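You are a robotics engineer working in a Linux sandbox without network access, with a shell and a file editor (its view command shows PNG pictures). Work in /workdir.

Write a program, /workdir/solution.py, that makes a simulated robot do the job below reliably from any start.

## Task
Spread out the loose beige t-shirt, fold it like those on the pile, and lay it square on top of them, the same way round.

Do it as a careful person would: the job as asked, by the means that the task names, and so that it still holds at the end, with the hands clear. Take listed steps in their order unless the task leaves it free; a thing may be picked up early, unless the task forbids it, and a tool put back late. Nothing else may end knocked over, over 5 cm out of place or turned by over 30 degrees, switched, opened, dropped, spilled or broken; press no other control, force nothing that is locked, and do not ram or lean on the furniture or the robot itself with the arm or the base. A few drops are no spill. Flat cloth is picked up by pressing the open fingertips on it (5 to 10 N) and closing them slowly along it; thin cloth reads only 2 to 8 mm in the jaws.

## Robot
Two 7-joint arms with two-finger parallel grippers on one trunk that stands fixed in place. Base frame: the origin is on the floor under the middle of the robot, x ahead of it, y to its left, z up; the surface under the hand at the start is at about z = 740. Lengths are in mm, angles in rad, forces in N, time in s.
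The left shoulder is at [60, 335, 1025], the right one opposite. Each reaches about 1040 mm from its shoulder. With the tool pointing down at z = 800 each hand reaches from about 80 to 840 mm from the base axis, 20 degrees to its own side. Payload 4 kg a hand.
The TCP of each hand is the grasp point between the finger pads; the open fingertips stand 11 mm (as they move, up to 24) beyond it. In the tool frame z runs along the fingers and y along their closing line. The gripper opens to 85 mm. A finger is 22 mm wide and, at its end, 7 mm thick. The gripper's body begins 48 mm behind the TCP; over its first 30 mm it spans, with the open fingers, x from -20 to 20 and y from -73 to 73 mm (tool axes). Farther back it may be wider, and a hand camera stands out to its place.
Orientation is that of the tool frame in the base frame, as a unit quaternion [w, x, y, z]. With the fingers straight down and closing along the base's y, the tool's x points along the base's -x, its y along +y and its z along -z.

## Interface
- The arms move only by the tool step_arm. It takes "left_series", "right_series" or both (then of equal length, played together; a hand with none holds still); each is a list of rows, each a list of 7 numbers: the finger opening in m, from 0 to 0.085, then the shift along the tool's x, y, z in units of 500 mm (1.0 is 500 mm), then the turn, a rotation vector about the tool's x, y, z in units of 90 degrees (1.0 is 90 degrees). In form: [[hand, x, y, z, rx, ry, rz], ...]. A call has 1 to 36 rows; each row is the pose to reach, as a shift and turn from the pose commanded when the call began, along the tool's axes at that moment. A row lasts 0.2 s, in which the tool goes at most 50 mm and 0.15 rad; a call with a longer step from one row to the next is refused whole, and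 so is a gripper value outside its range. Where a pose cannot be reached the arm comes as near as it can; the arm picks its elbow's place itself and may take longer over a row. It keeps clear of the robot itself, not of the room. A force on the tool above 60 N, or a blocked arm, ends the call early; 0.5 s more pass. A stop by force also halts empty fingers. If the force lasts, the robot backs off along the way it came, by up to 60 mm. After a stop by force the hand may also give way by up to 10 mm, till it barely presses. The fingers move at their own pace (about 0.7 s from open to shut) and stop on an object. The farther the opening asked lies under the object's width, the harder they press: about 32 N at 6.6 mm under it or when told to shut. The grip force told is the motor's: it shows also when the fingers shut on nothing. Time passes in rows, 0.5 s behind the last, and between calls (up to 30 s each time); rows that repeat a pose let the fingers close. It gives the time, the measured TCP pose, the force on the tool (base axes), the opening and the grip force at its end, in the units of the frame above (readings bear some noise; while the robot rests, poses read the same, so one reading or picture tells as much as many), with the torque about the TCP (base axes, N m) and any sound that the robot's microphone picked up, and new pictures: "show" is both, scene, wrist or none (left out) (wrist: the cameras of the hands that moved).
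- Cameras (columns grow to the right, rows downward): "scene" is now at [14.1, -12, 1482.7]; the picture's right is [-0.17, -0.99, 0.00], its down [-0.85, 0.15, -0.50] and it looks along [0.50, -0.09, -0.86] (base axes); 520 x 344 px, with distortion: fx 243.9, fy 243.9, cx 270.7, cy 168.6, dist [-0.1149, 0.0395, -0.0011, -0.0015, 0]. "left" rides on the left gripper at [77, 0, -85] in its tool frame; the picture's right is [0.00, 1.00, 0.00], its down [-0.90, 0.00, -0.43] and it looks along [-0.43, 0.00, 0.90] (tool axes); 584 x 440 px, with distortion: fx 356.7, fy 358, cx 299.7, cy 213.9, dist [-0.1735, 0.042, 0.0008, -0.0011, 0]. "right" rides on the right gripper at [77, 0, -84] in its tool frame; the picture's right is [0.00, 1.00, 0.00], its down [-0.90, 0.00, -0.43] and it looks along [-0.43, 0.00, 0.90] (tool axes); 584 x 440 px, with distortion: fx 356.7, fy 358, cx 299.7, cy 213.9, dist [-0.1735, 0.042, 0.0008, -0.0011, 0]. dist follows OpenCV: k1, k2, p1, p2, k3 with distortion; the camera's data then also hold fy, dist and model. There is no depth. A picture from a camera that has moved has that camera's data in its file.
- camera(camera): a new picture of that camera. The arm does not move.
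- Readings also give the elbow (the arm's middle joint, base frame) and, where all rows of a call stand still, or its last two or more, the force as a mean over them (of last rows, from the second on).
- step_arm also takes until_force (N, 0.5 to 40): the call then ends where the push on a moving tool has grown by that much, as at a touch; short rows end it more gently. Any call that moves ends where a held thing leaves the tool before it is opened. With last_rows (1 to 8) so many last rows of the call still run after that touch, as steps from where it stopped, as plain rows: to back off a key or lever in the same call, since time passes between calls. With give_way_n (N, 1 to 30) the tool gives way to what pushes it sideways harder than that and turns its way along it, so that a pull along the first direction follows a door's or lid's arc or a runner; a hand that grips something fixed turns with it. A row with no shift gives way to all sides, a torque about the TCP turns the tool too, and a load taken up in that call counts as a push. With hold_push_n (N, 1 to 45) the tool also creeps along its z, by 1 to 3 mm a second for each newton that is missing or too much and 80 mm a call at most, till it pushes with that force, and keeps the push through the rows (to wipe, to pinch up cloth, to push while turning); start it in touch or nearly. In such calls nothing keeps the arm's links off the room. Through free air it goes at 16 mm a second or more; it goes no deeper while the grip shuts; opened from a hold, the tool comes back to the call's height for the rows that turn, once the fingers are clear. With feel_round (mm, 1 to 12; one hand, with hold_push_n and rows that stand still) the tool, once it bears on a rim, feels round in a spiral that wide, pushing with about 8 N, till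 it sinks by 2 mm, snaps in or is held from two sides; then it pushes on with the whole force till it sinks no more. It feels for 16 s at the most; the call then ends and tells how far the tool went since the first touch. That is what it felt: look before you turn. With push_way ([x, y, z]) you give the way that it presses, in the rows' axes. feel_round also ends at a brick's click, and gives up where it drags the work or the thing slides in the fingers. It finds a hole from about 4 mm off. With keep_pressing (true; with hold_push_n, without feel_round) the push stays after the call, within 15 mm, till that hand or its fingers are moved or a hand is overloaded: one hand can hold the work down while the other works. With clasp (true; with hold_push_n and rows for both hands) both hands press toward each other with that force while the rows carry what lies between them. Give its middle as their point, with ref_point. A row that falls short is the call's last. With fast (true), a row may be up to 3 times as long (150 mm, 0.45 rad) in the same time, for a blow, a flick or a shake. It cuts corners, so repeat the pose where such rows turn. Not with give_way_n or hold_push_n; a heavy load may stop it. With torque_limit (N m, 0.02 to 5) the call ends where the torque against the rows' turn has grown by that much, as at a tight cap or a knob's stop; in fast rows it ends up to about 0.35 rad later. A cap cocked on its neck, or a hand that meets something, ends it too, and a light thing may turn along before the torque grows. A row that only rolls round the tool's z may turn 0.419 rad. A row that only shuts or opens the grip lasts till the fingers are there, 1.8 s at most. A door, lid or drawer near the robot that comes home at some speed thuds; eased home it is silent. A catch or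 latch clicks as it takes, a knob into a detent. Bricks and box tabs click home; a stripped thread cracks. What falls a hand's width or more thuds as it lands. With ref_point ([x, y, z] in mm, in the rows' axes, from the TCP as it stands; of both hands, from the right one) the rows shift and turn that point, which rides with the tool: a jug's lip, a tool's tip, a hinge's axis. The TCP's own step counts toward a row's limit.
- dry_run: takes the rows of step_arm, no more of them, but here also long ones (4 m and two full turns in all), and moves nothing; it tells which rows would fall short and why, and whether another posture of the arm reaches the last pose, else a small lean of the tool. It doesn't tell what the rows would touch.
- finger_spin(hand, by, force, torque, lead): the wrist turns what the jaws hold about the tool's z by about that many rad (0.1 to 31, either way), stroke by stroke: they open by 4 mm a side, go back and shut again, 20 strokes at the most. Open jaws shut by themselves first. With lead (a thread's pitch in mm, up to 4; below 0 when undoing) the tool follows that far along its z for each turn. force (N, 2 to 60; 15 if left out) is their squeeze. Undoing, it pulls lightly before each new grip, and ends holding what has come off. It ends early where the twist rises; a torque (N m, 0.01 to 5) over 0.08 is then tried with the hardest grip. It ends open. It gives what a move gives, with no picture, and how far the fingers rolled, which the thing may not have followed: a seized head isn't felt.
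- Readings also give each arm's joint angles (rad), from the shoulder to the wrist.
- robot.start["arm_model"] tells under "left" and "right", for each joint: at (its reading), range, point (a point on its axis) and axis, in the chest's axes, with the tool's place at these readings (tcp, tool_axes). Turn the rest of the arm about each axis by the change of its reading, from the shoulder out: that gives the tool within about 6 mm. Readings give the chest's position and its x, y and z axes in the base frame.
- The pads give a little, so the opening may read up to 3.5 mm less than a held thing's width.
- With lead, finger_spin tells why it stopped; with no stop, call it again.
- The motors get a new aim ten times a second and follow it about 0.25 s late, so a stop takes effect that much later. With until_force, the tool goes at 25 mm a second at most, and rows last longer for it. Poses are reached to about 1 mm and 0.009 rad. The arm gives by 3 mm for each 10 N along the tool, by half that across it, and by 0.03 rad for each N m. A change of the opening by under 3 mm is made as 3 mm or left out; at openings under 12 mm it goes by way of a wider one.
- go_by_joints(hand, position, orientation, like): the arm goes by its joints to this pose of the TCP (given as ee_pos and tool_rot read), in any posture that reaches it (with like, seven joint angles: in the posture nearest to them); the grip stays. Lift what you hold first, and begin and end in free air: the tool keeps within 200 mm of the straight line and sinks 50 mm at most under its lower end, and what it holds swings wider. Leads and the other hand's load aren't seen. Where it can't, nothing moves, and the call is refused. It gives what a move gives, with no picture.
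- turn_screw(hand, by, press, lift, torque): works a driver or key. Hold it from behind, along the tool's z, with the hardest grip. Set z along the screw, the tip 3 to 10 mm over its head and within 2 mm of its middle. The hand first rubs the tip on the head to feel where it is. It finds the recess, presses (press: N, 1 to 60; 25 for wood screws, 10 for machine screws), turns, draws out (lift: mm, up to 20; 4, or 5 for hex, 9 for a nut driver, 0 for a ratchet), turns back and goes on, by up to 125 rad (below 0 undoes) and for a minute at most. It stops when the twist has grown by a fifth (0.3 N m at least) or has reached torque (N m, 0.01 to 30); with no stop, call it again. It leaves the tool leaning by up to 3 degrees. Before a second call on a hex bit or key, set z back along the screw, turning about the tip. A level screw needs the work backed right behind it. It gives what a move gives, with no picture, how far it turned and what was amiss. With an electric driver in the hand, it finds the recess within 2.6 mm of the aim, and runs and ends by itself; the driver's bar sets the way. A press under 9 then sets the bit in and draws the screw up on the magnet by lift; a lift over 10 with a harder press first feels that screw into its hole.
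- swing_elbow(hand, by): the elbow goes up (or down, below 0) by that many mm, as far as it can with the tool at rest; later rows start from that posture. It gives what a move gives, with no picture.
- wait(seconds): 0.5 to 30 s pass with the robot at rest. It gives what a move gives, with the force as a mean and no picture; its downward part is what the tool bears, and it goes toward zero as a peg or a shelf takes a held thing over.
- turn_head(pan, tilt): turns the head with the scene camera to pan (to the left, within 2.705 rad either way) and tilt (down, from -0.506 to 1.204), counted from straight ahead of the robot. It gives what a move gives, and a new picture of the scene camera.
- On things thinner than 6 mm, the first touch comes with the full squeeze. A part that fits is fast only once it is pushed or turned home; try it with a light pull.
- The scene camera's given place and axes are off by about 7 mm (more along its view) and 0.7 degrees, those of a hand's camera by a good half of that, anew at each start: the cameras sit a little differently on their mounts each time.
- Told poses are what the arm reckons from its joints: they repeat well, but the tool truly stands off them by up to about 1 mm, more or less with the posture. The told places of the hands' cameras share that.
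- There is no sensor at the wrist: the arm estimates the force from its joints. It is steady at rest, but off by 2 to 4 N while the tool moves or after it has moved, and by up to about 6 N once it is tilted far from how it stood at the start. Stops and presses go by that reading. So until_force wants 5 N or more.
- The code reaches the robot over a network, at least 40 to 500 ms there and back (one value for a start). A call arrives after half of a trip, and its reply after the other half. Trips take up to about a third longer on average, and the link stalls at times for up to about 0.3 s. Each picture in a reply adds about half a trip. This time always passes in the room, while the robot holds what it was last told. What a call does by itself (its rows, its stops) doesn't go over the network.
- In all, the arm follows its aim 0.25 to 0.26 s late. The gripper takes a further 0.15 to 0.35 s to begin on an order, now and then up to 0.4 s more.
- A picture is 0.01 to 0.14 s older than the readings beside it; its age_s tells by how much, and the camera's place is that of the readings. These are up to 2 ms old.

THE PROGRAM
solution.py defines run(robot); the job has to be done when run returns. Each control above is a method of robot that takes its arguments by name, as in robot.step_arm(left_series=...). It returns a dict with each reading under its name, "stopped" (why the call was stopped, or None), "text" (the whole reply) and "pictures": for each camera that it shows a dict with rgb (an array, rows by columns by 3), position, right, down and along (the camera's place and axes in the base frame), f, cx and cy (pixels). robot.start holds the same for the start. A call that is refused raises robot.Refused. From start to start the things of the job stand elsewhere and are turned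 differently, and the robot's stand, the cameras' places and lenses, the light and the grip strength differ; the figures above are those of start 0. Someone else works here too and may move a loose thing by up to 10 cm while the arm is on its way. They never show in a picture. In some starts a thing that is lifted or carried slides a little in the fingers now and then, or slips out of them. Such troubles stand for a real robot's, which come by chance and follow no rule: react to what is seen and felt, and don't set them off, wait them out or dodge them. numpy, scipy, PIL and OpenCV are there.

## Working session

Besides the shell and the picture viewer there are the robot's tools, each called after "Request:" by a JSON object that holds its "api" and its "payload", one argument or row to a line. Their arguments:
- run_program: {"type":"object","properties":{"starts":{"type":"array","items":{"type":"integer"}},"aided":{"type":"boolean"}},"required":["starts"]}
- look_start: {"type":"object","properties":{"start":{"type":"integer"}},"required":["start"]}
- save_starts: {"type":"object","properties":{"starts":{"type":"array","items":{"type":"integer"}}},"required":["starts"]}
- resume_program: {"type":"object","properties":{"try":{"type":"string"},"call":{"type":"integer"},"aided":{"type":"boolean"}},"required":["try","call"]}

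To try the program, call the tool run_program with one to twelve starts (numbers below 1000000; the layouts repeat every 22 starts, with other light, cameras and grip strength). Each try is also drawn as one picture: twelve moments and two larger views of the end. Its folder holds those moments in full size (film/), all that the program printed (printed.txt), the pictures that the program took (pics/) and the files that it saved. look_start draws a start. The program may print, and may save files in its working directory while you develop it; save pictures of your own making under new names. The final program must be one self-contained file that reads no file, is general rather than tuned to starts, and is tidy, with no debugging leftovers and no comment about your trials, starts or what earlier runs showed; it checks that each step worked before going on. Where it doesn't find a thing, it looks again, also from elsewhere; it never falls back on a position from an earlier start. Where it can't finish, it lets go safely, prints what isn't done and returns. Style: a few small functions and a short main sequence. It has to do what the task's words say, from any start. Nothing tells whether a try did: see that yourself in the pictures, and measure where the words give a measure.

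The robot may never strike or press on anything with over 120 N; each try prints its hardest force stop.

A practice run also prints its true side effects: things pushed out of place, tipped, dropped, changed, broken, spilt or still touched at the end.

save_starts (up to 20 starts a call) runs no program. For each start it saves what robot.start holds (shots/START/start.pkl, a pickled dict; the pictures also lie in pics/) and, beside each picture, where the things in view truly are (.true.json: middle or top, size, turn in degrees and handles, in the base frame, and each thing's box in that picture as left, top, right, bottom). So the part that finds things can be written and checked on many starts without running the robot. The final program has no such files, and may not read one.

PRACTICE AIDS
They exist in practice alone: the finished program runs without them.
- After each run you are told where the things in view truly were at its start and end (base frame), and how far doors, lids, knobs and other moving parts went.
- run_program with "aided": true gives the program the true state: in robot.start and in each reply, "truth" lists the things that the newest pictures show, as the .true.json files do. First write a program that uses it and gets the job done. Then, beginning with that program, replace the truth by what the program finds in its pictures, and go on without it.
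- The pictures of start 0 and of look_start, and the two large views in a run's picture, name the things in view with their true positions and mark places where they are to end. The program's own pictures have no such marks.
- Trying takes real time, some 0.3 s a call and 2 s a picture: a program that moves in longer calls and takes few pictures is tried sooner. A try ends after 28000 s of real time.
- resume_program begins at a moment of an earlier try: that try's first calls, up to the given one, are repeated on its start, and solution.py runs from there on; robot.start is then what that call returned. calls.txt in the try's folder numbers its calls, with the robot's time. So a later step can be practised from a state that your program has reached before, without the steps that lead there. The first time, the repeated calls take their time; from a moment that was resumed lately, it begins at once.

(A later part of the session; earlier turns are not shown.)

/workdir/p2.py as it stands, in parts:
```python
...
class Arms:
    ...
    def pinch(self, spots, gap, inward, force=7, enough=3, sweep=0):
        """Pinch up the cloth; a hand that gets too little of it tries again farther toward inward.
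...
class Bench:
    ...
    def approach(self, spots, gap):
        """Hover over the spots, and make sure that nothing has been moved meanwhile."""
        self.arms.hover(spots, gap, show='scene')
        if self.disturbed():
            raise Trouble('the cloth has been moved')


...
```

```bash
cd /workdir && ls runs | tail -14; for s in 183 184; do f=$(ls -d runs/035_*start$s); grep -n "SEE\|turn_down_hem" $f/log.txt | cut -c1-260 | head -22; echo; done
```

```text
034_start154
034_start165
035_start176
035_start177
035_start178
035_start179
035_start180
035_start181
035_start182
035_start183
035_start184
035_start185
035_start186
035_start187
16:SEE heaped 3.6 [669.5   3.8] -5.7 {'hem': 334, 'sleeve': 170} far 902.0 top 768.0 pile [ 423.4 -489.8] [360.7 280.2] 0.8
27:SEE heaped 3.8 [825.6   7.2] 0.0 {'hem': 334, 'sleeve': 176} far 902.0 top 768.0 pile [ 423.4 -489.8] [360.7 280.2] 0.8
38:SEE hem up 6.3 [834.7 -11.3] 2.5 {'hem': 331} far 902.0 top 768.0 pile [ 423.4 -489.8] [360.7 280.2] 0.8
39:[37] turn_down_hem.approach.hover t=90.2 real=4 l:[494, 244, 816] F[1, -1, 0] g40.0 J[0.4, 0.4, -0.3, -2.0] r:[869, -62, 810] F[-8, -3, 0] g40.5 J[0.2, -0.2, 0.0, 0.3] 
40:[38] turn_down_hem.pinch.press.hover t=92.2 real=6 l:[494, 245, 771] F[2, -1, 1] g40.0 J[0.4, 0.3, -0.4, -1.9] r:[872, -60, 772] F[-4, -1, 0] g41.1 J[0.2, -0.2, 0.0, 0.3] 
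41:[39] turn_down_hem.pinch.press.grip t=93.7 real=8 l:[495, 244, 765] F[1, 1, 4] g40.0 J[0.4, 0.3, -0.4, -1.9] r:[874, -60, 769] F[-9, -4, 3] g42.3 J[0.2, -0.2, 0.0, 0.3] 
42:[40] turn_down_hem.pinch.grip t=99.3 real=69 l:[497, 242, 766] F[2, -1, 9] g3.6 J[0.4, 0.3, -0.4, -1.9] r:[877, -56, 768] F[-10, -2, 5] g2.0 J[0.2, -0.2, 0.0, 0.3] 
43:[41] turn_down_hem.pinch.release.grip t=101.2 real=32 l:[497, 242, 766] F[1, -1, 9] g3.6 J[0.4, 0.3, -0.4, -1.9] r:[874, -53, 767] F[-5, 0, 0] g41.1 J[0.2, -0.2, 0.0, 0.3] 
44:[42] turn_down_hem.pinch.release.shift t=102.2 real=18 l:[497, 242, 766] F[1, -1, 8] g3.6 J[0.4, 0.3, -0.4, -1.9] r:[872, -58, 797] F[-8, -2, -5] g40.5 J[0.2, -0.2, 0.0, 0.3] 
45:[43] turn_down_hem.pinch.hover t=103.0 real=15 l:[497, 242, 766] F[1, -1, 8] g3.6 J[0.4, 0.3, -0.4, -1.9] r:[866, -57, 824] F[-2, -2, -2] g39.6 J[0.2, -0.2, 0.0, 0.3] 
46:[44] turn_down_hem.pinch.press.hover t=104.9 real=23 l:[497, 242, 766] F[1, -1, 9] g3.6 J[0.4, 0.3, -0.4, -1.9] r:[862, -56, 772] F[-3, 0, -1] g40.0 J[0.2, -0.2, 0.0, 0.3] 
47:[45] turn_down_hem.pinch.press.grip t=106.4 real=19 l:[497, 242, 766] F[1, -1, 8] g3.6 J[0.4, 0.3, -0.4, -1.9] r:[863, -56, 767] F[-4, -2, 6] g40.5 J[0.2, -0.2, 0.0, 0.3] 
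48:[46] turn_down_hem.pinch.grip t=112.0 real=84 l:[497, 242, 766] F[1, -1, 8] g3.6 J[0.4, 0.3, -0.4, -1.9] r:[863, -52, 768] F[-6, 1, 8] g6.5 J[0.2, -0.2, 0.0, 0.3] 
49:[47] turn_down_hem.free_left_corner.shift t=114.7 real=39 l:[355, 234, 783] F[4, -1, 0] g3.2 J[0.5, 0.3, -0.4, -1.9] r:[721, -63, 848] F[-2, -2, -3] g4.8 J[0.2, -0.2, 0.0, 0.2] 
50:[48] turn_down_hem.free_left_corner.release.grip t=116.2 real=17 l:[355, 235, 783] F[2, 0, -1] g40.0 J[0.5, 0.3, -0.4, -1.9] r:[721, -62, 848] F[-2, -2, -2] g4.8 J[0.2, -0.2, 0.0, 0.2] 
51:[49] turn_down_hem.free_left_corner.release.shift t=117.2 real=12 l:[355, 235, 854] F[1, 0, 0] g40.0 J[0.7, 0.5, -0.3, -2.1] r:[721, -62, 848] F[-3, 0, -2] g4.8 J[0.2, -0.2, 0.0, 0.2] 
52:[50] turn_down_hem.free_left_corner.hover t=119.0 real=24 l:[514, 311, 939] F[1, -2, 2] g0.0 J[0.4, 0.5, -0.3, -1.9] r:[721, -62, 848] F[-3, 0, -2] g4.8 J[0.2, -0.2, 0.0, 0.2] 
53:[51] turn_down_hem.free_left_corner.hover t=120.4 real=19 l:[497, 284, 816] F[1, 0, 1] g50.3 J[0.4, 0.5, -0.4, -1.8] r:[721, -62, 848] F[-3, 0, -2] g4.8 J[0.2, -0.2, 0.0, 0.2] 
54:[52] turn_down_hem.free_left_corner.pinch.press.hover t=122.1 real=17 l:[496, 283, 771] F[2, 0, 1] g50.3 J[0.4, 0.4, -0.5, -1.8] r:[721, -62, 848] F[-3, 0, -2] g4.8 J[0.2, -0.2, 0.0, 0.2] 
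55:[53] turn_down_hem.free_left_corner.pinch.press.grip t=123.5 real=16 l:[496, 283, 764] F[2, -1, 2] g50.3 J[0.4, 0.4, -0.5, -1.8] r:[721, -62, 848] F[-3, 0, -2] g4.8 J[0.2, -0.2, 0.0, 0.2] 
56:[54] turn_down_hem.free_left_corner.pinch.grip t=125.9 real=43 l:[496, 282, 766] F[-1, -2, 7] g7.1 J[0.4, 0.4, -0.5, -1.8] r:[721, -62, 848] F[-3, 0, -1] g4.8 J[0.2, -0.2, 0.0, 0.2] 
57:[55] turn_down_hem t=129.2 real=47 l:[388, 213, 952] F[2, 0, 1] g6.5 J[0.8, 0.5, -0.1, -2.0] r:[501, -232, 1056] F[0, 0, 1] g0.0 J[0.3, 0.2, -0.1, -0.8] stopped in row 14 (right hand): the held thing left the tool; the commanded pose is now the measured one

16:SEE heaped 4.0 [626.8 -33.4] -3.1 {'hem': 336, 'sleeve': 172} far 906.0 top 768.0 pile [ 424.2 -494.3] [364.2 278.8] 0.4
27:SEE heaped 3.5 [831.   -2.8] -0.6 {'hem': 335, 'sleeve': 176} far 906.0 top 768.0 pile [ 424.2 -494.3] [364.2 278.8] 0.4
38:SEE hem up 6.3 [841.3 -26.1] 1.9 {'hem': 333} far 906.0 top 768.0 pile [ 424.2 -494.3] [364.2 278.8] 0.4
39:[37] turn_down_hem.approach.hover t=97.2 real=3 l:[502, 237, 814] F[0, 1, -2] g39.9 J[0.5, 0.4, -0.3, -2.0] r:[873, -79, 817] F[-9, -6, 2] g40.9 J[0.2, -0.2, 0.0, 0.3] 
40:[38] turn_down_hem.pinch.press.hover t=98.8 real=5 l:[504, 235, 778] F[0, 1, -3] g39.9 J[0.4, 0.3, -0.4, -2.0] r:[876, -71, 786] F[-3, -2, 0] g40.9 J[0.2, -0.2, 0.0, 0.3] stopped in row 5 (right hand): the force on the tool passed its limit at 60 N (the rea
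46:SEE hem up 6.2 [841.6 -25.7] 1.9 {'hem': 333} far 906.0 top 768.0 pile [ 424.2 -494.3] [364.2 278.8] 0.4
47:[44] turn_down_hem.approach.hover t=117.3 real=5 l:[502, 236, 815] F[2, -1, -1] g39.9 J[0.5, 0.4, -0.3, -2.0] r:[872, -79, 811] F[-10, -7, 1] g40.3 J[0.2, -0.2, 0.0, 0.3] 
48:[45] turn_down_hem.pinch.press.hover t=119.0 real=7 l:[502, 234, 771] F[0, 1, -2] g39.9 J[0.4, 0.3, -0.4, -1.9] r:[878, -72, 778] F[-15, -5, 8] g41.2 J[0.2, -0.2, 0.0, 0.3] 
49:[46] turn_down_hem.pinch.press.grip t=120.5 real=14 l:[504, 233, 764] F[-4, 4, 11] g40.3 J[0.4, 0.3, -0.4, -1.9] r:[878, -72, 778] F[-15, -5, 7] g41.2 J[0.2, -0.2, 0.0, 0.3] 
50:[47] turn_down_hem.pinch.grip t=126.1 real=80 l:[506, 230, 766] F[-1, 1, 10] g5.0 J[0.4, 0.3, -0.4, -2.0] r:[879, -72, 778] F[-15, -5, 6] g0.0 J[0.2, -0.2, 0.0, 0.3] 
51:[48] turn_down_hem.pinch.release.grip t=128.5 real=35 l:[506, 230, 766] F[-2, 1, 10] g5.0 J[0.4, 0.3, -0.4, -2.0] r:[876, -69, 774] F[-4, 0, 0] g40.9 J[0.2, -0.2, 0.0, 0.4]  right hand out of reach, approached as far as the arm can: row 1 (row 1: the arm ca
52:[49] turn_down_hem.pinch.release.shift t=129.3 real=9 l:[506, 230, 766] F[-2, 0, 10] g5.0 J[0.4, 0.3, -0.4, -2.0] r:[875, -75, 811] F[-7, -3, -4] g40.9 J[0.2, -0.2, 0.0, 0.3] 
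53:[50] turn_down_hem.pinch.hover t=130.1 real=9 l:[506, 230, 766] F[-2, 1, 11] g5.0 J[0.4, 0.3, -0.4, -2.0] r:[872, -73, 822] F[-1, 0, 0] g40.3 J[0.2, -0.2, 0.0, 0.3] 
54:[51] turn_down_hem.pinch.press.hover t=131.9 real=21 l:[506, 230, 766] F[-2, 1, 10] g5.0 J[0.4, 0.3, -0.4, -2.0] r:[868, -74, 771] F[1, -1, 2] g39.9 J[0.2, -0.2, 0.0, 0.3] 
55:[52] turn_down_hem.pinch.press.grip t=133.4 real=18 l:[506, 230, 766] F[-2, 0, 10] g5.0 J[0.4, 0.3, -0.4, -2.0] r:[869, -74, 768] F[-1, -2, 8] g39.9 J[0.2, -0.2, 0.0, 0.3] 
56:[53] turn_down_hem.pinch.grip t=139.1 real=72 l:[506, 230, 766] F[-2, 1, 10] g5.0 J[0.4, 0.3, -0.4, -2.0] r:[871, -71, 769] F[-1, 0, 10] g2.3 J[0.2, -0.2, 0.0, 0.3] 
57:[54] turn_down_hem.free_left_corner.shift t=142.5 real=95 l:[363, 226, 780] F[1, -1, -2] g5.0 J[0.6, 0.3, -0.5, -2.0] r:[729, -78, 849] F[1, 0, 0] g2.3 J[0.2, -0.2, -0.0, 0.2] 
58:[55] turn_down_hem.free_left_corner.release.grip t=144.3 real=37 l:[363, 226, 780] F[0, 0, -2] g39.6 J[0.6, 0.3, -0.5, -2.0] r:[729, -79, 849] F[1, 0, 0] g2.3 J[0.2, -0.2, -0.0, 0.2] 
59:[56] turn_down_hem.free_left_corner.release.shift t=145.3 real=11 l:[363, 226, 850] F[0, 0, -2] g39.6 J[0.7, 0.5, -0.3, -2.1] r:[729, -78, 849] F[1, 0, 0] g2.3 J[0.2, -0.2, -0.0, 0.2] 
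60:[57] turn_down_hem.free_left_corner.hover t=147.1 real=21 l:[521, 299, 941] F[0, 1, -1] g0.0 J[0.4, 0.5, -0.3, -1.9] r:[729, -79, 849] F[1, 0, 0] g2.3 J[0.2, -0.2, -0.0, 0.2] 
61:[58] turn_down_hem.free_left_corner.hover t=148.4 real=15 l:[493, 299, 814] F[0, 0, -2] g50.2 J[0.4, 0.4, -0.4, -1.8] r:[729, -78, 849] F[1, -1, 0] g2.3 J[0.2, -0.2, -0.0, 0.2] 
62:[59] turn_down_hem.free_left_corner.pinch.press.hover t=150.0 real=15 l:[492, 300, 772] F[1, 0, -2] g50.2 J[0.3, 0.4, -0.5, -1.7] r:[729, -79, 849] F[1, -1, 0] g2.3 J[0.2, -0.2, -0.0, 0.2] 
```

```bash
cd /workdir && grep -h "passed its limit\|out of reach" runs/035_start184/log.txt | cut -c180-900; cat runs/035_start184/printed.txt; grep -h "out of reach" runs/03[345]_*/log.txt | cut -c1-60 | awk '{print $2}' | sort | uniq -c; python - <<'E'
import re,glob
for r in sorted(glob.glob('runs/03[345]_*')):
    L=open(r+'/log.txt').read().split('\n')
    h=[l for l in L if 'turn_down_hem.approach.hover' in l]
    g=[l for l in L if 'turn_down_hem.pinch.grip' in l]
    s=[l for l in L if l.startswith('SEE hem up')]
    if h: print(r[5:], re.search(r'far (\d+)',s[0]).group(1), re.search(r'pile \[ *(\d+)',s[0]).group(1), re.search(r'\[ *([\d.]+) +([-\d.]+) *\]',s[0]).groups(), re.search(r'r:(\[.*?\] F\[.*?\] g[\d.]+)',h[0]).group(1), '|', [re.search(r'r:(\[.*?\] F\[.*?\] g[\d.]+)',x).group(1) for x in g])
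E
```

```text
in row 5 (right hand): the force on the tool passed its limit at 60 N (the readings are from after the stop); the commanded pose is now the measured one
 hand out of reach, approached as far as the arm can: row 1 (row 1: the arm can't take that pose from this posture; short by 0.0 mm and 0.052 rad)
turn_down_hem: stopped in row 5 (right hand): the force on the tool passed its limit at 60 N (the readings are from after the stop); the commanded pose is now the measured one; looking again
      1 let_go.release.shift
      1 turn_down_hem.pinch.release.grip
033_start132 948 470 ('881.7', '-116.1') [910, -164, 818] F[1, 0, 0] g40.0 | ['[913, -162, 766] F[-2, -2, 8] g3.5']
033_start133 900 420 ('832.9', '32.2') [863, -18, 814] F[-2, -1, -1] g39.6 | ['[867, -12, 769] F[-4, 1, 8] g3.6']
033_start134 896 420 ('823.3', '-14.') [856, -66, 813] F[-2, 1, -1] g39.8 | ['[858, -60, 768] F[-2, 3, 7] g4.3']
033_start135 950 471 ('877.8', '-15.5') [911, -62, 815] F[1, 1, -1] g40.0 | ['[918, -59, 767] F[-4, 1, 6] g3.6']
033_start136 896 420 ('827.1', '-23.2') [858, -71, 819] F[-1, -2, -1] g40.3 | ['[862, -67, 768] F[-3, 1, 7] g4.4']
033_start137 900 421 ('831.2', '-17.3') [863, -67, 814] F[-2, 0, 0] g40.1 | ['[866, -63, 767] F[-2, -1, 6] g3.7']
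033_start138 898 420 ('829.6', '-16.') [863, -67, 817] F[0, 0, 1] g40.0 | ['[865, -66, 768] F[-2, 0, 7] g4.0']
033_start139 900 418 ('830.', '-18.1') [865, -68, 813] F[1, -1, 0] g39.5 | ['[869, -63, 768] F[-3, 0, 7] g3.6']
033_start140 900 422 ('830.1', '-16.5') [862, -67, 813] F[-1, -1, 0] g40.0 | ['[867, -62, 766] F[-2, 1, 7] g4.8']
033_start141 900 420 ('829.3', '86.3') [862, 34, 815] F[-1, -1, -1] g40.0 | ['[866, 42, 767] F[-3, 1, 7] g4.8']
033_start142 900 423 ('829.9', '-13.7') [865, -62, 816] F[-2, 1, 0] g40.0 | ['[868, -61, 767] F[-2, -1, 8] g3.6']
033_start143 946 471 ('879.', '-114.9') [906, -167, 814] F[-1, 0, -1] g40.1 | ['[913, -165, 768] F[-4, -1, 7] g3.1']
034_start144 902 419 ('832.1', '-18.8') [865, -69, 814] F[-2, 0, 1] g39.9 | ['[866, -64, 767] F[-5, 1, 9] g4.0']
034_start145 896 419 ('825.1', '-64.9') [856, -116, 814] F[3, 1, -1] g39.9 | ['[859, -111, 768] F[0, 5, 8] g3.6']
034_start146 898 421 ('830.3', '-71.9') [860, -119, 814] F[0, 1, -1] g40.0 | ['[863, -115, 769] F[-1, 2, 7] g4.8']
034_start147 900 424 ('828.8', '90.1') [866, 37, 814] F[-1, -1, 0] g40.0 | ['[867, 42, 768] F[-3, -3, 6] g3.5']
034_start148 900 423 ('832.3', '-14.1') [858, -63, 817] F[-2, -1, 0] g39.6 | ['[864, -64, 767] F[-2, -1, 6] g3.7']
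034_start149 900 421 ('832.8', '-19.5') [866, -70, 815] F[-2, 2, 0] g39.5 | ['[870, -67, 768] F[0, 1, 7] g4.0']
034_start150 944 469 ('872.1', '-122.5') [907, -177, 817] F[0, 0, -1] g40.0 | ['[911, -173, 763] F[-2, 0, 6] g4.0']
034_start151 898 421 ('826.4', '-11.9') [863, -62, 818] F[-2, -2, 0] g40.0 | ['[865, -58, 767] F[-4, 0, 6] g4.1']
034_start152 900 422 ('829.1', '-70.4') [866, -119, 818] F[-1, 1, -1] g40.3 | ['[866, -114, 767] F[-5, 1, 9] g3.6']
034_start153 900 420 ('828.5', '-17.8') [865, -70, 814] F[0, 0, -2] g40.5 | ['[869, -66, 767] F[0, -1, 8] g5.2']
034_start154 952 473 ('885.', '-117.3') [918, -165, 817] F[-2, 0, -3] g40.2 | ['[925, -165, 767] F[-2, -2, 6] g5.1']
034_start165 954 470 ('889.8', '-129.5') [920, -180, 813] F[-4, -2, 1] g40.7 | ['[926, -175, 768] F[-5, 0, 6] g1.4', '[916, -176, 767] F[5, 1, 8] g5.0']
035_start176 948 470 ('880.2', '-118.4') [915, -169, 815] F[-2, 1, 0] g40.0 | ['[919, -163, 766] F[-5, 1, 7] g3.7']
035_start177 898 421 ('827.3', '34.6') [861, -15, 816] F[1, 1, 0] g40.5 | ['[864, -10, 768] F[-1, 3, 8] g4.3']
035_start178 902 422 ('833.8', '-21.1') [868, -71, 816] F[0, 1, 2] g39.9 | ['[872, -70, 768] F[-1, 2, 5] g4.2']
035_start179 954 469 ('888.5', '-23.7') [917, -72, 814] F[0, -1, 0] g40.1 | ['[924, -69, 768] F[-4, -1, 5] g4.4']
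035_start180 896 418 ('823.9', '-16.3') [856, -70, 813] F[-1, -1, 0] g40.0 | ['[858, -63, 767] F[-2, 3, 6] g3.2']
035_start181 898 420 ('829.1', '-19.7') [861, -72, 812] F[0, 0, 0] g40.4 | ['[866, -69, 768] F[-4, -1, 7] g4.0', '[866, -69, 768] F[-4, -1, 8] g4.0']
035_start182 898 422 ('825.2', '-18.5') [862, -68, 816] F[-1, -1, 0] g40.0 | ['[866, -64, 767] F[-4, 0, 8] g2.9']
035_start183 902 423 ('834.7', '-11.3') [869, -62, 810] F[-8, -3, 0] g40.5 | ['[877, -56, 768] F[-10, -2, 5] g2.0', '[863, -52, 768] F[-6, 1, 8] g6.5', '[681, 39, 768] F[-4, 0, 6] g2.4', '[681, 39, 768] F[-5, 1, 6] g2.4', '[681, 39, 768] F[-4, 0, 4] g2.4']
035_start184 906 424 ('841.3', '-26.1') [873, -79, 817] F[-9, -6, 2] g40.9 | ['[879, -72, 778] F[-15, -5, 6] g0.0', '[871, -71, 769] F[-1, 0, 10] g2.3']
035_start185 902 417 ('836.2', '78.3') [868, 29, 817] F[-3, 1, 1] g40.0 | ['[873, 30, 768] F[-2, 0, 7] g3.2']
035_start186 900 420 ('834.3', '-17.6') [866, -66, 814] F[0, 2, -1] g40.0 | ['[872, -66, 767] F[-13, -3, 8] g3.5']
035_start187 950 468 ('881.7', '-124.6') [916, -173, 816] F[-1, 0, 0] g40.1 | ['[921, -170, 767] F[-1, 0, 6] g3.6']
```

View /workdir/runs/035_start184/film.png

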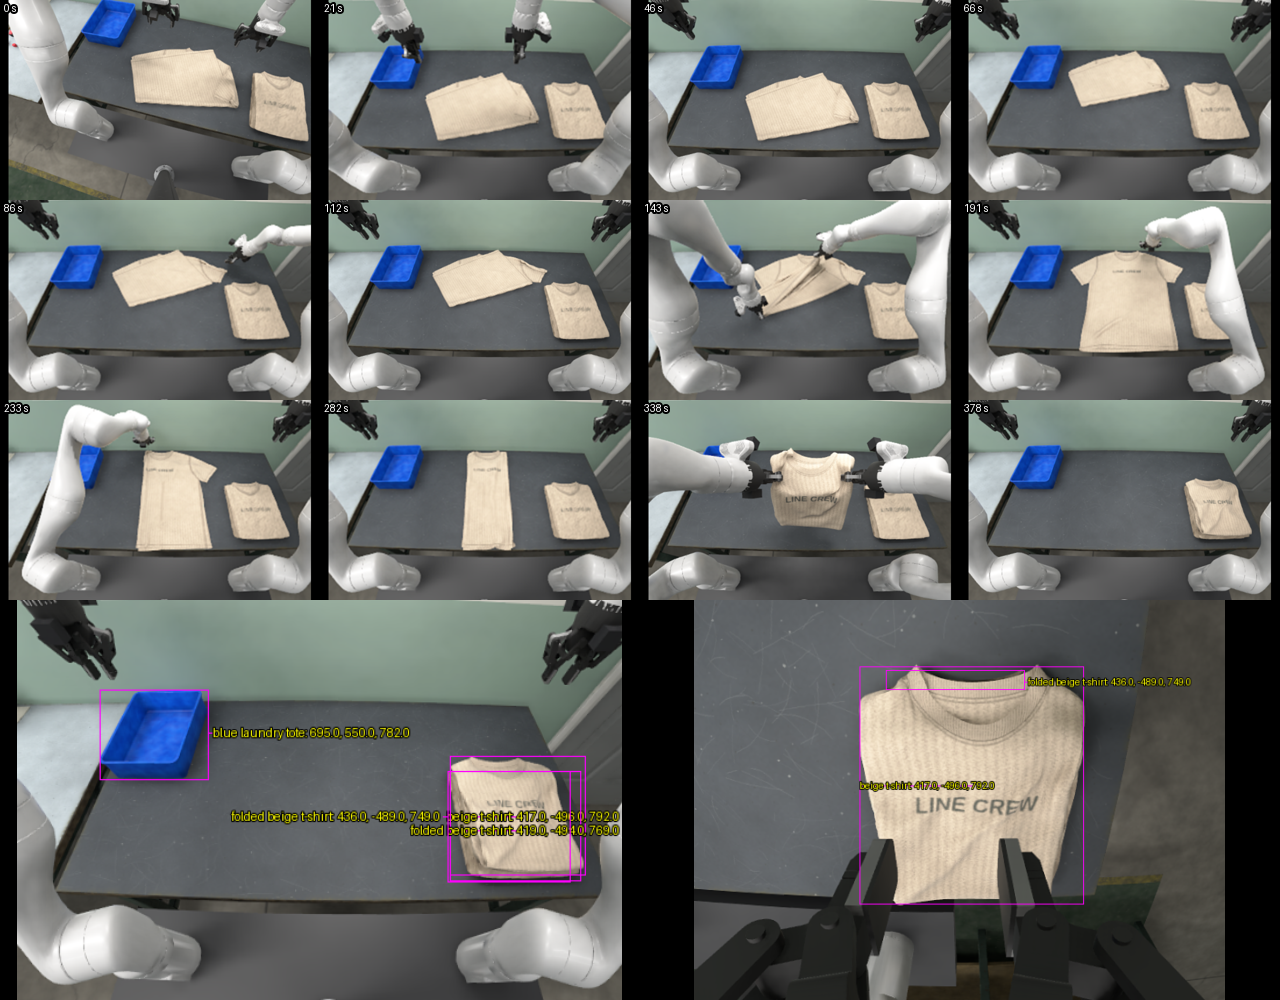

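```bash
cd /workdir && cat > v26.py <<'E'
# strongest horizontal forces per step
import re,glob,sys,collections
import numpy as np
from collections import defaultdict
PILES=[[469, -594], [419, -444], [419, -494], [469, -494], [419, -494], [419, -494], [419, -494], [419, -494], [419, -494], [419, -394], [419, -494], [469, -594], [419, -494], [419, -544], [419, -544], [419, -394], [419, -494], [419, -494], [469, -594], [419, -494], [419, -544], [419, -494]]
D=defaultdict(list)
for run in sys.argv[1:]:
  for r in sorted(glob.glob(f'runs/{int(run):03d}_*')):
    k=int(r.split('start')[-1]); xe=PILES[k%22][0]-229
    for l in open(r+'/log.txt'):
        m=re.match(r'\[\d+\] (\S+) ',l)
        if not m: continue
        for h,p,f,g in re.findall(r'([lr]):\[(.*?)\] F\[(.*?)\] g([\d.]+)',l):
            p=eval(p); f=eval(f)
            if p[0]-xe>590: D[(m.group(1),h)].append((f[0],p[0]-xe,k))
for key,v in D.items():
    v.sort(); print(key,len(v),'maxx',max(x[1] for x in v),v[:4])
E
python v26.py 33 34 35
```

```text
('turn_down_hem.approach.hover', 'r') 37 maxx 683 [(-10, 682, 184), (-9, 683, 184), (-8, 679, 183), (-4, 680, 165)]
('turn_down_hem.pinch.press.hover', 'r') 41 maxx 688 [(-15, 688, 184), (-4, 676, 181), (-4, 682, 183), (-3, 672, 151)]
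('turn_down_hem.pinch.press.grip', 'r') 40 maxx 688 [(-15, 688, 184), (-9, 684, 183), (-7, 679, 186), (-6, 676, 152)]
('turn_down_hem.pinch.grip', 'r') 40 maxx 689 [(-15, 689, 184), (-13, 682, 186), (-10, 687, 183), (-6, 673, 183)]
('slide.shift', 'l') 70 maxx 627 [(-6, 616, 134), (-6, 618, 180), (-6, 619, 146), (-6, 620, 142)]
('slide.shift', 'r') 70 maxx 632 [(-7, 622, 134), (-7, 624, 176), (-7, 625, 142), (-6, 624, 182)]
('shirt.cloth_patches.park', 'r') 70 maxx 652 [(-3, 623, 134), (-2, 624, 182), (-2, 625, 151), (-2, 626, 134)]
('shirt.cloth_patches.park.unfurl', 'r') 70 maxx 653 [(-3, 623, 134), (-2, 624, 182), (-2, 625, 151), (-2, 626, 134)]
('fold_side.approach.hover', 'l') 35 maxx 626 [(-4, 626, 153), (-3, 620, 149), (-3, 622, 144), (-2, 611, 145)]
('fold_side.pinch.press.hover', 'l') 36 maxx 628 [(-4, 628, 144), (-3, 618, 149), (-3, 622, 132), (-3, 623, 141)]
('fold_side.pinch.press.grip', 'l') 36 maxx 630 [(-4, 616, 147), (-4, 619, 149), (-4, 625, 141), (-4, 626, 144)]
('fold_side.pinch.grip', 'l') 72 maxx 633 [(-5, 622, 149), (-5, 622, 149), (-4, 620, 134), (-4, 621, 136)]
('fold_side.shift', 'l') 35 maxx 641 [(-6, 636, 144), (-5, 630, 176), (-4, 629, 149), (-4, 631, 154)]
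('fold_side.release.grip', 'l') 35 maxx 642 [(-3, 629, 149), (-3, 635, 144), (-2, 623, 136), (-2, 624, 134)]
('fold_side.release.shift', 'l') 35 maxx 642 [(-4, 630, 149), (-3, 636, 144), (-2, 625, 177), (-2, 630, 176)]
('shirt.cloth_patches.park', 'l') 35 maxx 642 [(-3, 629, 149), (-3, 637, 144), (-2, 624, 136), (-2, 624, 147)]
('shirt.cloth_patches.park.unfurl', 'l') 35 maxx 642 [(-4, 636, 144), (-3, 630, 149), (-2, 624, 147), (-2, 630, 176)]
('fold_side.approach.hover', 'r') 35 maxx 638 [(-2, 618, 134), (-2, 620, 143), (-2, 621, 142), (-2, 624, 182)]
('fold_side.pinch.press.hover', 'r') 35 maxx 638 [(-2, 617, 176), (-2, 619, 142), (-2, 620, 147), (-2, 621, 143)]
('fold_side.pinch.press.grip', 'r') 35 maxx 643 [(-5, 621, 176), (-4, 620, 134), (-4, 624, 185), (-3, 623, 147)]
('fold_side.pinch.grip', 'r') 70 maxx 646 [(-5, 624, 142), (-4, 622, 134), (-3, 622, 134), (-3, 623, 147)]
('fold_side.shift', 'r') 35 maxx 653 [(-4, 629, 176), (-4, 630, 147), (-3, 628, 142), (-3, 631, 151)]
('fold_side.release.grip', 'r') 35 maxx 653 [(-2, 628, 142), (-2, 629, 143), (-2, 630, 151), (-2, 633, 185)]
('fold_side.release.shift', 'r') 35 maxx 653 [(-2, 626, 134), (-2, 628, 142), (-2, 629, 176), (-2, 630, 151)]
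('fold_side.pinch.release.grip', 'l') 1 maxx 628 [(-4, 628, 144)]
('fold_side.pinch.release.shift', 'l') 1 maxx 628 [(-3, 628, 144)]
('fold_side.pinch.hover', 'l') 1 maxx 628 [(-4, 628, 144)]
('turn_down_hem.pinch.release.grip', 'r') 4 maxx 686 [(-5, 684, 183), (-4, 676, 181), (-4, 686, 184), (1, 684, 165)]
('turn_down_hem.pinch.release.shift', 'r') 4 maxx 685 [(-8, 682, 183), (-7, 685, 184), (-4, 676, 181), (-4, 683, 165)]
('turn_down_hem.pinch.hover', 'r') 4 maxx 682 [(-4, 676, 181), (-2, 676, 183), (-1, 682, 184), (4, 678, 165)]
('let_go.park', 'r') 1 maxx 686 [(-4, 686, 184)]
('let_go.park.unfurl', 'r') 1 maxx 686 [(-4, 686, 184)]
```

```bash
cd /workdir && python tg.py 35 "lay_on_pile.carry:scene:0" raw 0.8 2 180,182 && cp pics/s.png pics/s1.png && python tg.py 35 "strip,folded,lay_on_pile.from_above:right:1" -20,720,-210,210 1.3 6 180,182; for s in 180 182 181; do grep -h "fold_in_half\|lay_on_pile\|SEE [sf]" runs/035_start$s/log.txt | sed 's/J\[[^]]*\]//g' | cut -c1-170; echo; done
```

```text
SEE flat 7.1 [782.9 -31.4] -0.2 {'end': 608} far 896.0 top 768.0 pile [ 418.6 -491.1] [361.  280.6] 0.7
SEE flat 7.3 [859.3 -17.6] -0.4 {'end': 675} far 896.0 top 768.0 pile [ 418.6 -491.1] [361.  280.6] 0.7
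SEE strip 3.1 [861.    1.1] -0.1 {'left': 124, 'right': 140, 'end': 668} far 896.0 top 768.0 pile [ 418.6 -491.1] [361.  280.6] 0.7
[96] fold_in_half.scoop.approach.hover t=249.3 real=5 l:[524, 120, 814] F[-2, 0, 0] g49.9  r:[523, -128, 816] F[1, 0, 2] g50.4  
[97] fold_in_half.scoop.pinch.press.hover t=251.2 real=2 l:[526, 119, 779] F[-2, 0, 0] g49.9  r:[527, -130, 779] F[2, 0, 2] g50.4  
[98] fold_in_half.scoop.pinch.press.grip t=252.7 real=11 l:[526, 115, 772] F[-5, 1, 6] g49.9  r:[527, -128, 775] F[2, 0, 2] g50.4  
[99] fold_in_half.scoop.pinch.shift t=253.6 real=7 l:[527, 112, 772] F[-4, 2, 5] g50.4  r:[527, -122, 774] F[0, -1, 1] g50.4  
[100] fold_in_half.scoop.pinch.grip t=259.8 real=77 l:[526, 108, 767] F[-3, 1, 8] g28.5  r:[527, -120, 768] F[2, -3, 7] g27.5  
[101] fold_in_half.scoop.pinch.grip t=262.3 real=32 l:[527, 104, 766] F[-4, -3, 8] g4.0  r:[527, -116, 767] F[0, 0, 9] g3.5  
[102] fold_in_half.shift t=268.7 real=85 l:[267, 109, 782] F[-1, -1, 1] g4.0  r:[267, -127, 784] F[2, 2, 3] g3.5  
[103] fold_in_half.comb_out.grip t=270.2 real=19 l:[266, 110, 782] F[-3, 0, 0] g30.1  r:[267, -127, 784] F[1, 0, 2] g30.4  
[104] fold_in_half.comb_out.shift t=272.5 real=21 l:[266, 170, 842] F[0, 0, 1] g30.1  r:[267, -187, 843] F[1, 0, 1] g30.4  
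SEE folded 3.7 [587.4  -6.2] -1.1 {'left': 129, 'right': 145, 'end': 355} far 896.0 top 768.0 pile [ 418.6 -491.1] [361.  280.6] 0.7
[110] lay_on_pile.from_above t=285.6 real=4 l:[560, 480, 1120] F[-1, -1, -2] g30.1  r:[357, -492, 1268] F[0, 0, 0] g0.0  
[111] lay_on_pile.from_above t=289.5 real=6 l:[560, 480, 1120] F[-2, -1, -1] g30.1  r:[357, -12, 1258] F[0, 2, 0] g0.0  
[112] lay_on_pile.scoop.approach.hover t=293.4 real=5 l:[494, 123, 815] F[-2, -1, 3] g49.9  r:[490, -142, 815] F[1, -2, 2] g49.9  
[113] lay_on_pile.scoop.pinch.press.hover t=295.2 real=8 l:[496, 122, 780] F[-3, -2, 1] g49.9  r:[489, -143, 779] F[1, -1, 2] g49.9  
[114] lay_on_pile.scoop.pinch.press.grip t=296.7 real=14 l:[496, 117, 772] F[-3, 2, 8] g50.4  r:[489, -141, 775] F[1, -2, 2] g49.9  
[115] lay_on_pile.scoop.pinch.shift t=298.0 real=13 l:[495, 95, 772] F[-2, 0, 3] g49.9  r:[490, -119, 776] F[2, -2, 1] g49.9  
[116] lay_on_pile.scoop.pinch.grip t=301.5 real=49 l:[495, 95, 769] F[-4, 4, 8] g27.5  r:[490, -115, 769] F[2, -4, 6] g27.5  
[117] lay_on_pile.scoop.pinch.grip t=303.8 real=48 l:[495, 90, 767] F[-3, -1, 7] g6.1  r:[490, -110, 770] F[2, 4, 10] g8.0  
[118] lay_on_pile.carry t=309.4 real=97 l:[316, 100, 1120] F[-2, -2, 2] g4.8  r:[310, -114, 1120] F[0, 2, 1] g7.7  
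[119] lay_on_pile.carry t=317.3 real=129 l:[484, -383, 816] F[-2, -3, 3] g4.8  r:[486, -597, 817] F[0, 1, 5] g7.7  
[120] lay_on_pile.comb_out.grip t=320.4 real=44 l:[483, -383, 815] F[-2, 0, 2] g29.6  r:[486, -596, 818] F[0, 0, 2] g29.6  
[121] lay_on_pile.comb_out.shift t=323.4 real=27 l:[482, -322, 875] F[-1, -1, 2] g29.6  r:[486, -658, 874] F[0, 2, 1] g29.6  

SEE flat 6.9 [795.6 -21.1] 0.8 {'end': 612} far 898.0 top 764.0 pile [ 422.7 -490.3] [360.8 281. ] 0.8
SEE flat 7.9 [859.2  -5.5] 0.0 {'end': 675} far 898.0 top 764.0 pile [ 422.7 -490.3] [360.8 281. ] 0.8
SEE strip 4.0 [869.    2.2] 0.5 {'left': 126, 'right': 135, 'end': 666} far 898.0 top 764.0 pile [ 422.7 -490.3] [360.8 281. ] 0.8
[96] fold_in_half.scoop.approach.hover t=243.3 real=3 l:[534, 112, 817] F[3, 0, -2] g49.7  r:[535, -123, 816] F[2, 0, 1] g49.7  
[97] fold_in_half.scoop.pinch.press.hover t=245.8 real=3 l:[533, 114, 780] F[1, 0, -1] g49.7  r:[535, -123, 780] F[2, 0, 3] g49.7  
[98] fold_in_half.scoop.pinch.press.grip t=247.3 real=5 l:[533, 110, 771] F[-1, 4, 8] g50.4  r:[535, -121, 776] F[1, 0, 3] g49.7  
[99] fold_in_half.scoop.pinch.shift t=248.1 real=3 l:[534, 106, 772] F[0, 6, 6] g50.4  r:[536, -116, 774] F[1, 0, 2] g49.7  
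[100] fold_in_half.scoop.pinch.grip t=249.9 real=14 l:[533, 103, 770] F[-1, 5, 8] g28.9  r:[535, -114, 770] F[2, -1, 3] g27.6  
[101] fold_in_half.scoop.pinch.grip t=251.8 real=21 l:[534, 101, 766] F[0, 2, 6] g2.9  r:[535, -112, 770] F[2, -2, 7] g2.9  
[102] fold_in_half.shift t=258.9 real=129 l:[274, 108, 782] F[3, 0, -1] g2.0  r:[276, -126, 786] F[4, 0, 3] g2.3  
[103] fold_in_half.comb_out.grip t=260.3 real=18 l:[273, 108, 782] F[2, 1, -1] g30.0  r:[275, -127, 786] F[1, -1, 2] g30.4  
[104] fold_in_half.comb_out.shift t=262.6 real=18 l:[273, 168, 841] F[2, -1, -1] g30.0  r:[275, -187, 846] F[1, 1, 0] g30.4  
SEE folded 5.4 [588.7  -1.9] 0.6 {'left': 132, 'right': 145, 'end': 339} far 898.0 top 764.0 pile [ 422.7 -490.3] [360.8 281. ] 0.8
[110] lay_on_pile.from_above t=275.5 real=3 l:[560, 480, 1120] F[1, 0, 0] g30.0  r:[361, -492, 1264] F[-2, 2, 0] g0.0  
[111] lay_on_pile.from_above t=279.3 real=5 l:[560, 480, 1120] F[1, 0, -1] g30.0  r:[365, -10, 1262] F[0, -1, 0] g0.0  
[112] lay_on_pile.scoop.approach.hover t=283.1 real=5 l:[520, 129, 815] F[2, 1, -1] g50.1  r:[519, -142, 815] F[2, -2, 2] g49.7  
[113] lay_on_pile.scoop.pinch.press.hover t=284.9 real=9 l:[518, 129, 779] F[2, 0, -1] g50.1  r:[518, -143, 780] F[1, 0, 2] g49.7  
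[114] lay_on_pile.scoop.pinch.press.grip t=286.3 real=16 l:[518, 125, 771] F[0, 3, 7] g50.4  r:[519, -141, 775] F[2, 0, 2] g49.7  
[115] lay_on_pile.scoop.pinch.shift t=287.6 real=13 l:[518, 103, 772] F[2, 1, 0] g50.1  r:[518, -119, 775] F[2, -1, 2] g49.7  
[116] lay_on_pile.scoop.pinch.grip t=290.8 real=41 l:[518, 102, 770] F[2, 3, 6] g27.2  r:[519, -116, 769] F[2, -2, 6] g26.4  
[117] lay_on_pile.scoop.pinch.grip t=293.4 real=40 l:[518, 98, 766] F[3, 0, 6] g4.4  r:[518, -112, 770] F[2, 4, 8] g6.0  
[118] lay_on_pile.scoop.pinch.release.grip t=295.9 real=34 l:[518, 97, 767] F[2, -1, 0] g51.2  r:[518, -112, 770] F[2, 3, 8] g6.0  
[119] lay_on_pile.scoop.pinch.release.shift t=296.7 real=11 l:[518, 99, 808] F[2, 0, -1] g50.4  r:[518, -112, 770] F[2, 3, 8] g6.0  
[120] lay_on_pile.scoop.pinch.hover t=297.6 real=13 l:[518, 119, 815] F[3, -1, 0] g50.4  r:[518, -112, 770] F[2, 3, 8] g6.0  
[121] lay_on_pile.scoop.pinch.press.hover t=299.2 real=28 l:[518, 119, 779] F[2, 1, 0] g50.4  r:[518, -112, 770] F[2, 3, 8] g6.0  
[122] lay_on_pile.scoop.pinch.press.grip t=300.6 real=24 l:[518, 121, 770] F[0, 5, 6] g51.2  r:[518, -112, 770] F[2, 3, 8] g6.0  
[123] lay_on_pile.scoop.pinch.shift t=301.9 real=19 l:[521, 103, 772] F[0, 9, 10] g51.6  r:[518, -112, 770] F[2, 3, 8] g6.0  
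[124] lay_on_pile.scoop.pinch.grip t=303.9 real=28 l:[520, 100, 770] F[0, 6, 9] g28.9  r:[518, -112, 770] F[2, 3, 8] g6.0  
[125] lay_on_pile.scoop.pinch.grip t=306.0 real=28 l:[518, 95, 765] F[1, 0, 9] g4.4  r:[518, -112, 770] F[1, 3, 8] g6.0  
[126] lay_on_pile.scoop.pinch.release.grip t=308.2 real=31 l:[517, 95, 767] F[-1, 1, 3] g51.2  r:[518, -112, 770] F[1, 3, 8] g6.0  
[127] lay_on_pile.scoop.pinch.release.shift t=309.1 real=11 l:[519, 97, 806] F[3, -1, -1] g50.4  r:[518, -112, 770] F[1, 2, 9] g6.0  
[128] lay_on_pile.scoop.pinch.hover t=309.9 real=11 l:[519, 109, 816] F[3, 0, -1] g50.4  r:[518, -112, 770] F[1, 2, 9] g6.0  
[129] lay_on_pile.scoop.pinch.press.hover t=311.6 real=21 l:[518, 109, 779] F[3, 1, 1] g50.4  r:[518, -112, 770] F[1, 2, 9] g6.0  
[130] lay_on_pile.scoop.pinch.press.grip t=313.0 real=19 l:[518, 112, 769] F[0, 6, 9] g51.2  r:[518, -112, 770] F[1, 2, 9] g6.0  
[131] lay_on_pile.scoop.pinch.shift t=314.2 real=15 l:[520, 94, 771] F[1, 11, 13] g51.6  r:[518, -112, 770] F[1, 2, 9] g6.0  
[132] lay_on_pile.scoop.pinch.grip t=316.9 real=29 l:[519, 90, 769] F[-2, 6, 11] g28.3  r:[518, -112, 770] F[1, 2, 9] g6.0  
[133] lay_on_pile.scoop.pinch.grip t=322.6 real=60 l:[519, 88, 766] F[0, 4, 10] g6.0  r:[518, -112, 770] F[1, 2, 9] g6.0  
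[134] lay_on_pile.carry t=327.3 real=46 l:[336, 95, 1119] F[2, 0, -1] g5.6  r:[336, -120, 1121] F[-1, -1, 0] g5.6  
[135] lay_on_pile.carry t=338.7 real=72 l:[502, -385, 811] F[1, -1, 2] g6.0  r:[506, -601, 813] F[0, 0, 4] g5.6  
[136] lay_on_pile.comb_out.grip t=340.1 real=10 l:[503, -383, 811] F[1, -1, 3] g30.4  r:[505, -601, 813] F[0, 0, 4] g29.6  
[137] lay_on_pile.comb_out.shift t=343.1 real=15 l:[500, -324, 869] F[2, 1, -2] g30.0  r:[507, -662, 872] F[0, 0, 0] g29.6  

SEE flat 6.1 [783.9 -28.7] 0.5 {'end': 605} far 898.0 top 768.0 pile [ 420.9 -494.2] [361.2 279.9] 0.9
SEE flat 5.9 [855.9 -14.4] 0.5 {'end': 674} far 898.0 top 768.0 pile [ 420.9 -494.2] [361.2 279.9] 0.9
SEE strip 4.1 [864.6 -16. ] 0.2 {'left': 132, 'right': 128, 'end': 671} far 898.0 top 768.0 pile [ 420.9 -494.2] [361.2 279.9] 0.9
[102] fold_in_half.scoop.approach.hover t=251.6 real=3 l:[530, 104, 817] F[-1, -1, -1] g50.1  r:[527, -137, 815] F[-1, -2, 1] g50.1  
[103] fold_in_half.scoop.pinch.press.hover t=253.4 real=1 l:[528, 105, 779] F[0, -1, -1] g50.1  r:[530, -138, 779] F[-2, -1, 2] g50.1  
[104] fold_in_half.scoop.pinch.press.grip t=254.9 real=6 l:[529, 102, 771] F[-3, 2, 8] g51.2  r:[530, -136, 775] F[-1, -2, 2] g50.1  
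[105] fold_in_half.scoop.pinch.shift t=255.8 real=5 l:[530, 98, 772] F[-2, 3, 7] g51.2  r:[530, -131, 774] F[-1, -1, 1] g50.1  
[106] fold_in_half.scoop.pinch.grip t=258.0 real=14 l:[529, 96, 769] F[-2, 0, 7] g28.3  r:[529, -129, 770] F[0, -1, 4] g27.9  
[107] fold_in_half.scoop.pinch.grip t=260.5 real=26 l:[529, 91, 768] F[0, -1, 7] g3.6  r:[531, -128, 770] F[-1, -1, 6] g4.0  
[108] fold_in_half.shift t=266.9 real=89 l:[269, 100, 783] F[0, -4, 0] g3.6  r:[270, -132, 787] F[2, 2, 1] g3.6  
[109] fold_in_half.comb_out.grip t=268.4 real=20 l:[269, 101, 782] F[-1, -2, -1] g29.6  r:[270, -132, 787] F[0, -1, 1] g29.6  
[110] fold_in_half.comb_out.shift t=270.6 real=22 l:[268, 161, 842] F[0, -2, -2] g29.6  r:[271, -192, 846] F[-1, 0, 0] g29.6  
SEE folded 3.7 [595.3 -10.2] 1.5 {'left': 136, 'right': 132, 'end': 359} far 898.0 top 768.0 pile [ 420.9 -494.2] [361.2 279.9] 0.9
[116] lay_on_pile.from_above t=283.1 real=3 l:[560, 480, 1120] F[-1, 0, 1] g29.6  r:[358, -493, 1268] F[0, -1, 0] g0.0  
[117] lay_on_pile.from_above t=286.2 real=4 l:[560, 480, 1120] F[0, 1, 1] g29.6  r:[363, -13, 1259] F[0, -1, 0] g0.0  
[118] lay_on_pile.scoop.approach.hover t=289.4 real=5 l:[498, 121, 816] F[-2, -2, -1] g49.7  r:[502, -136, 814] F[-1, -1, -1] g49.7  
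[119] lay_on_pile.scoop.pinch.press.hover t=291.2 real=10 l:[498, 122, 780] F[0, -3, -2] g49.7  r:[505, -137, 780] F[0, -1, 1] g49.7  
[120] lay_on_pile.scoop.pinch.press.grip t=292.7 real=16 l:[498, 119, 771] F[-3, 3, 8] g51.2  r:[504, -136, 776] F[0, 0, 3] g49.7  
[121] lay_on_pile.scoop.pinch.shift t=294.0 real=15 l:[498, 95, 772] F[-1, -1, 0] g49.7  r:[504, -114, 777] F[-1, -1, 1] g49.7  
[122] lay_on_pile.scoop.pinch.grip t=297.4 real=51 l:[498, 94, 769] F[-1, -1, 7] g27.6  r:[504, -110, 770] F[0, -1, 6] g27.9  
[123] lay_on_pile.scoop.pinch.grip t=300.2 real=62 l:[498, 89, 769] F[-3, -5, 8] g10.8  r:[505, -107, 770] F[0, 0, 8] g7.5  
[124] lay_on_pile.carry t=304.6 real=90 l:[318, 90, 1120] F[0, -8, -2] g9.2  r:[324, -120, 1124] F[0, 1, 0] g7.2  
[125] lay_on_pile.carry t=316.2 real=189 l:[485, -390, 819] F[-1, -6, 1] g9.2  r:[495, -600, 818] F[-1, 1, 3] g7.2  
[126] lay_on_pile.comb_out.grip t=317.5 real=20 l:[487, -386, 815] F[-1, -4, -1] g30.4  r:[494, -601, 818] F[0, 0, 1] g30.4  
[127] lay_on_pile.comb_out.shift t=319.9 real=23 l:[486, -326, 875] F[0, -4, -1] g30.4  r:[495, -660, 878] F[-1, 0, 0] g30.4  
```

View /workdir/pics/s1.png

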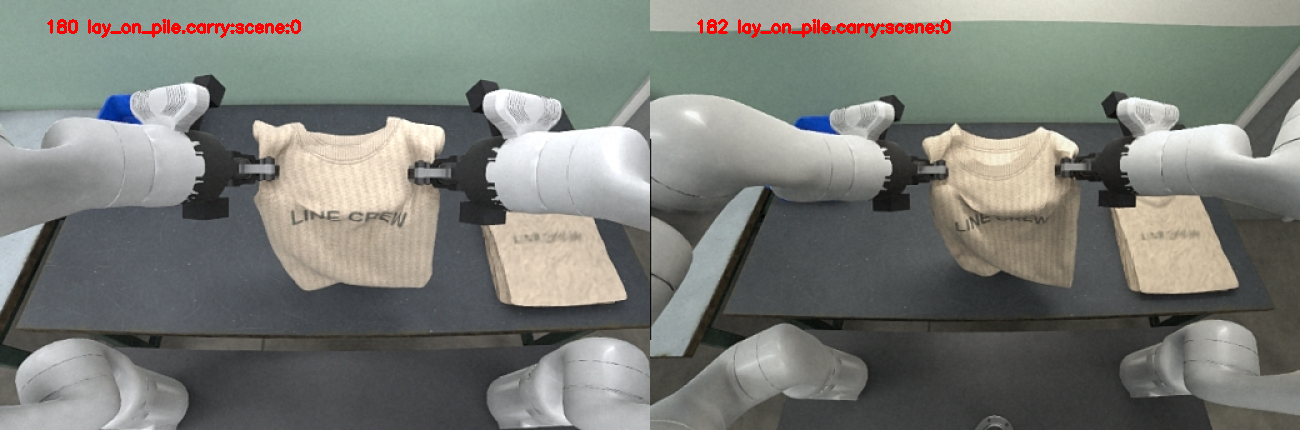

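View /workdir/pics/s.png

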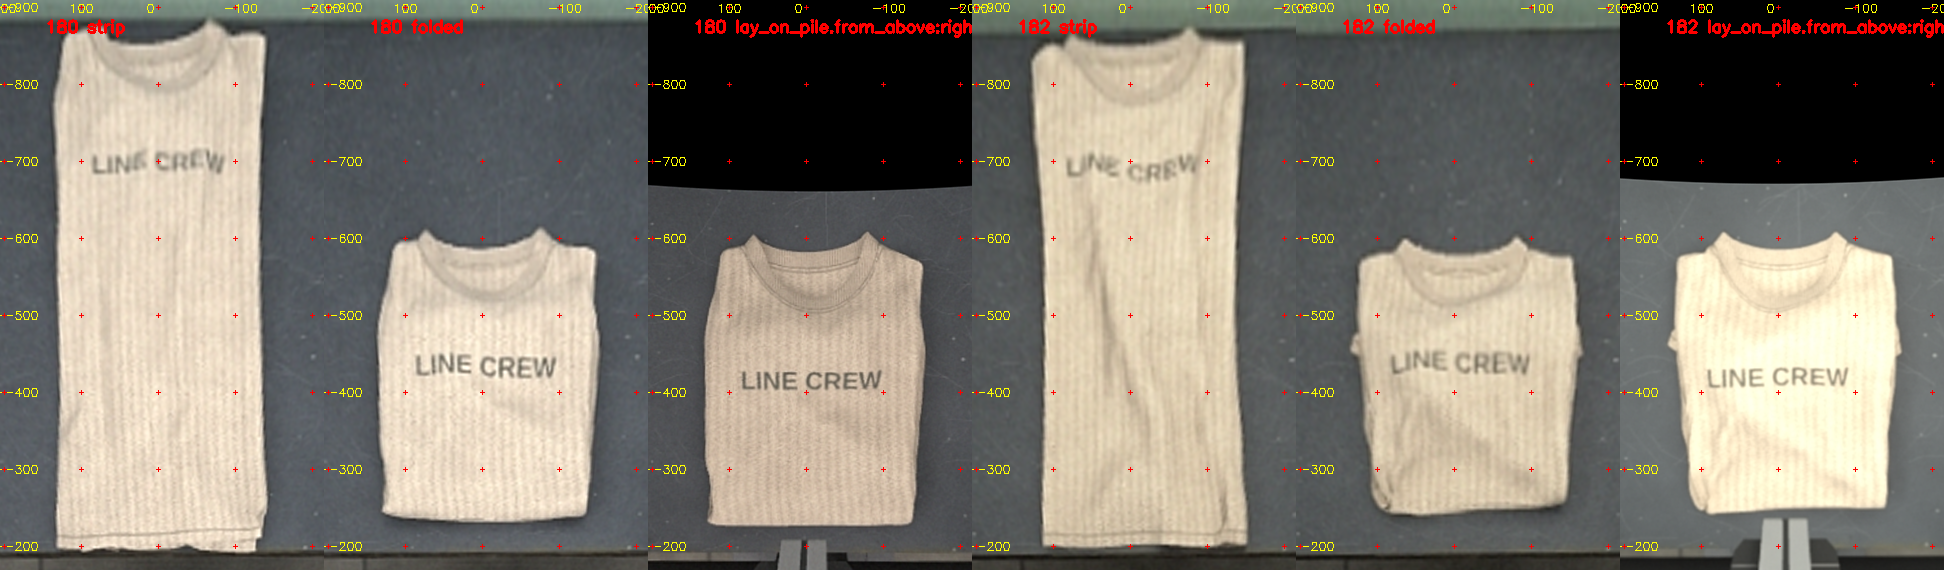

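```bash
cd /workdir && grep -l "truth" runs/*/log.txt | sed 's/_start.*//' | uniq -c; for f in $(grep -l "truth" runs/03*/log.txt runs/02[89]*/log.txt); do echo $f; grep -A1 "SEE folded\|SEE strip" $f | cut -c1-200; done | head -80
```

```text
     12 runs/008
     12 runs/010
     12 runs/011
     12 runs/012
      8 runs/013
      1 runs/014
      4 runs/015
     12 runs/016
      1 runs/017
      1 runs/018
     10 runs/021
      1 runs/023
      1 runs/024
      1 runs/025
      1 runs/026
```

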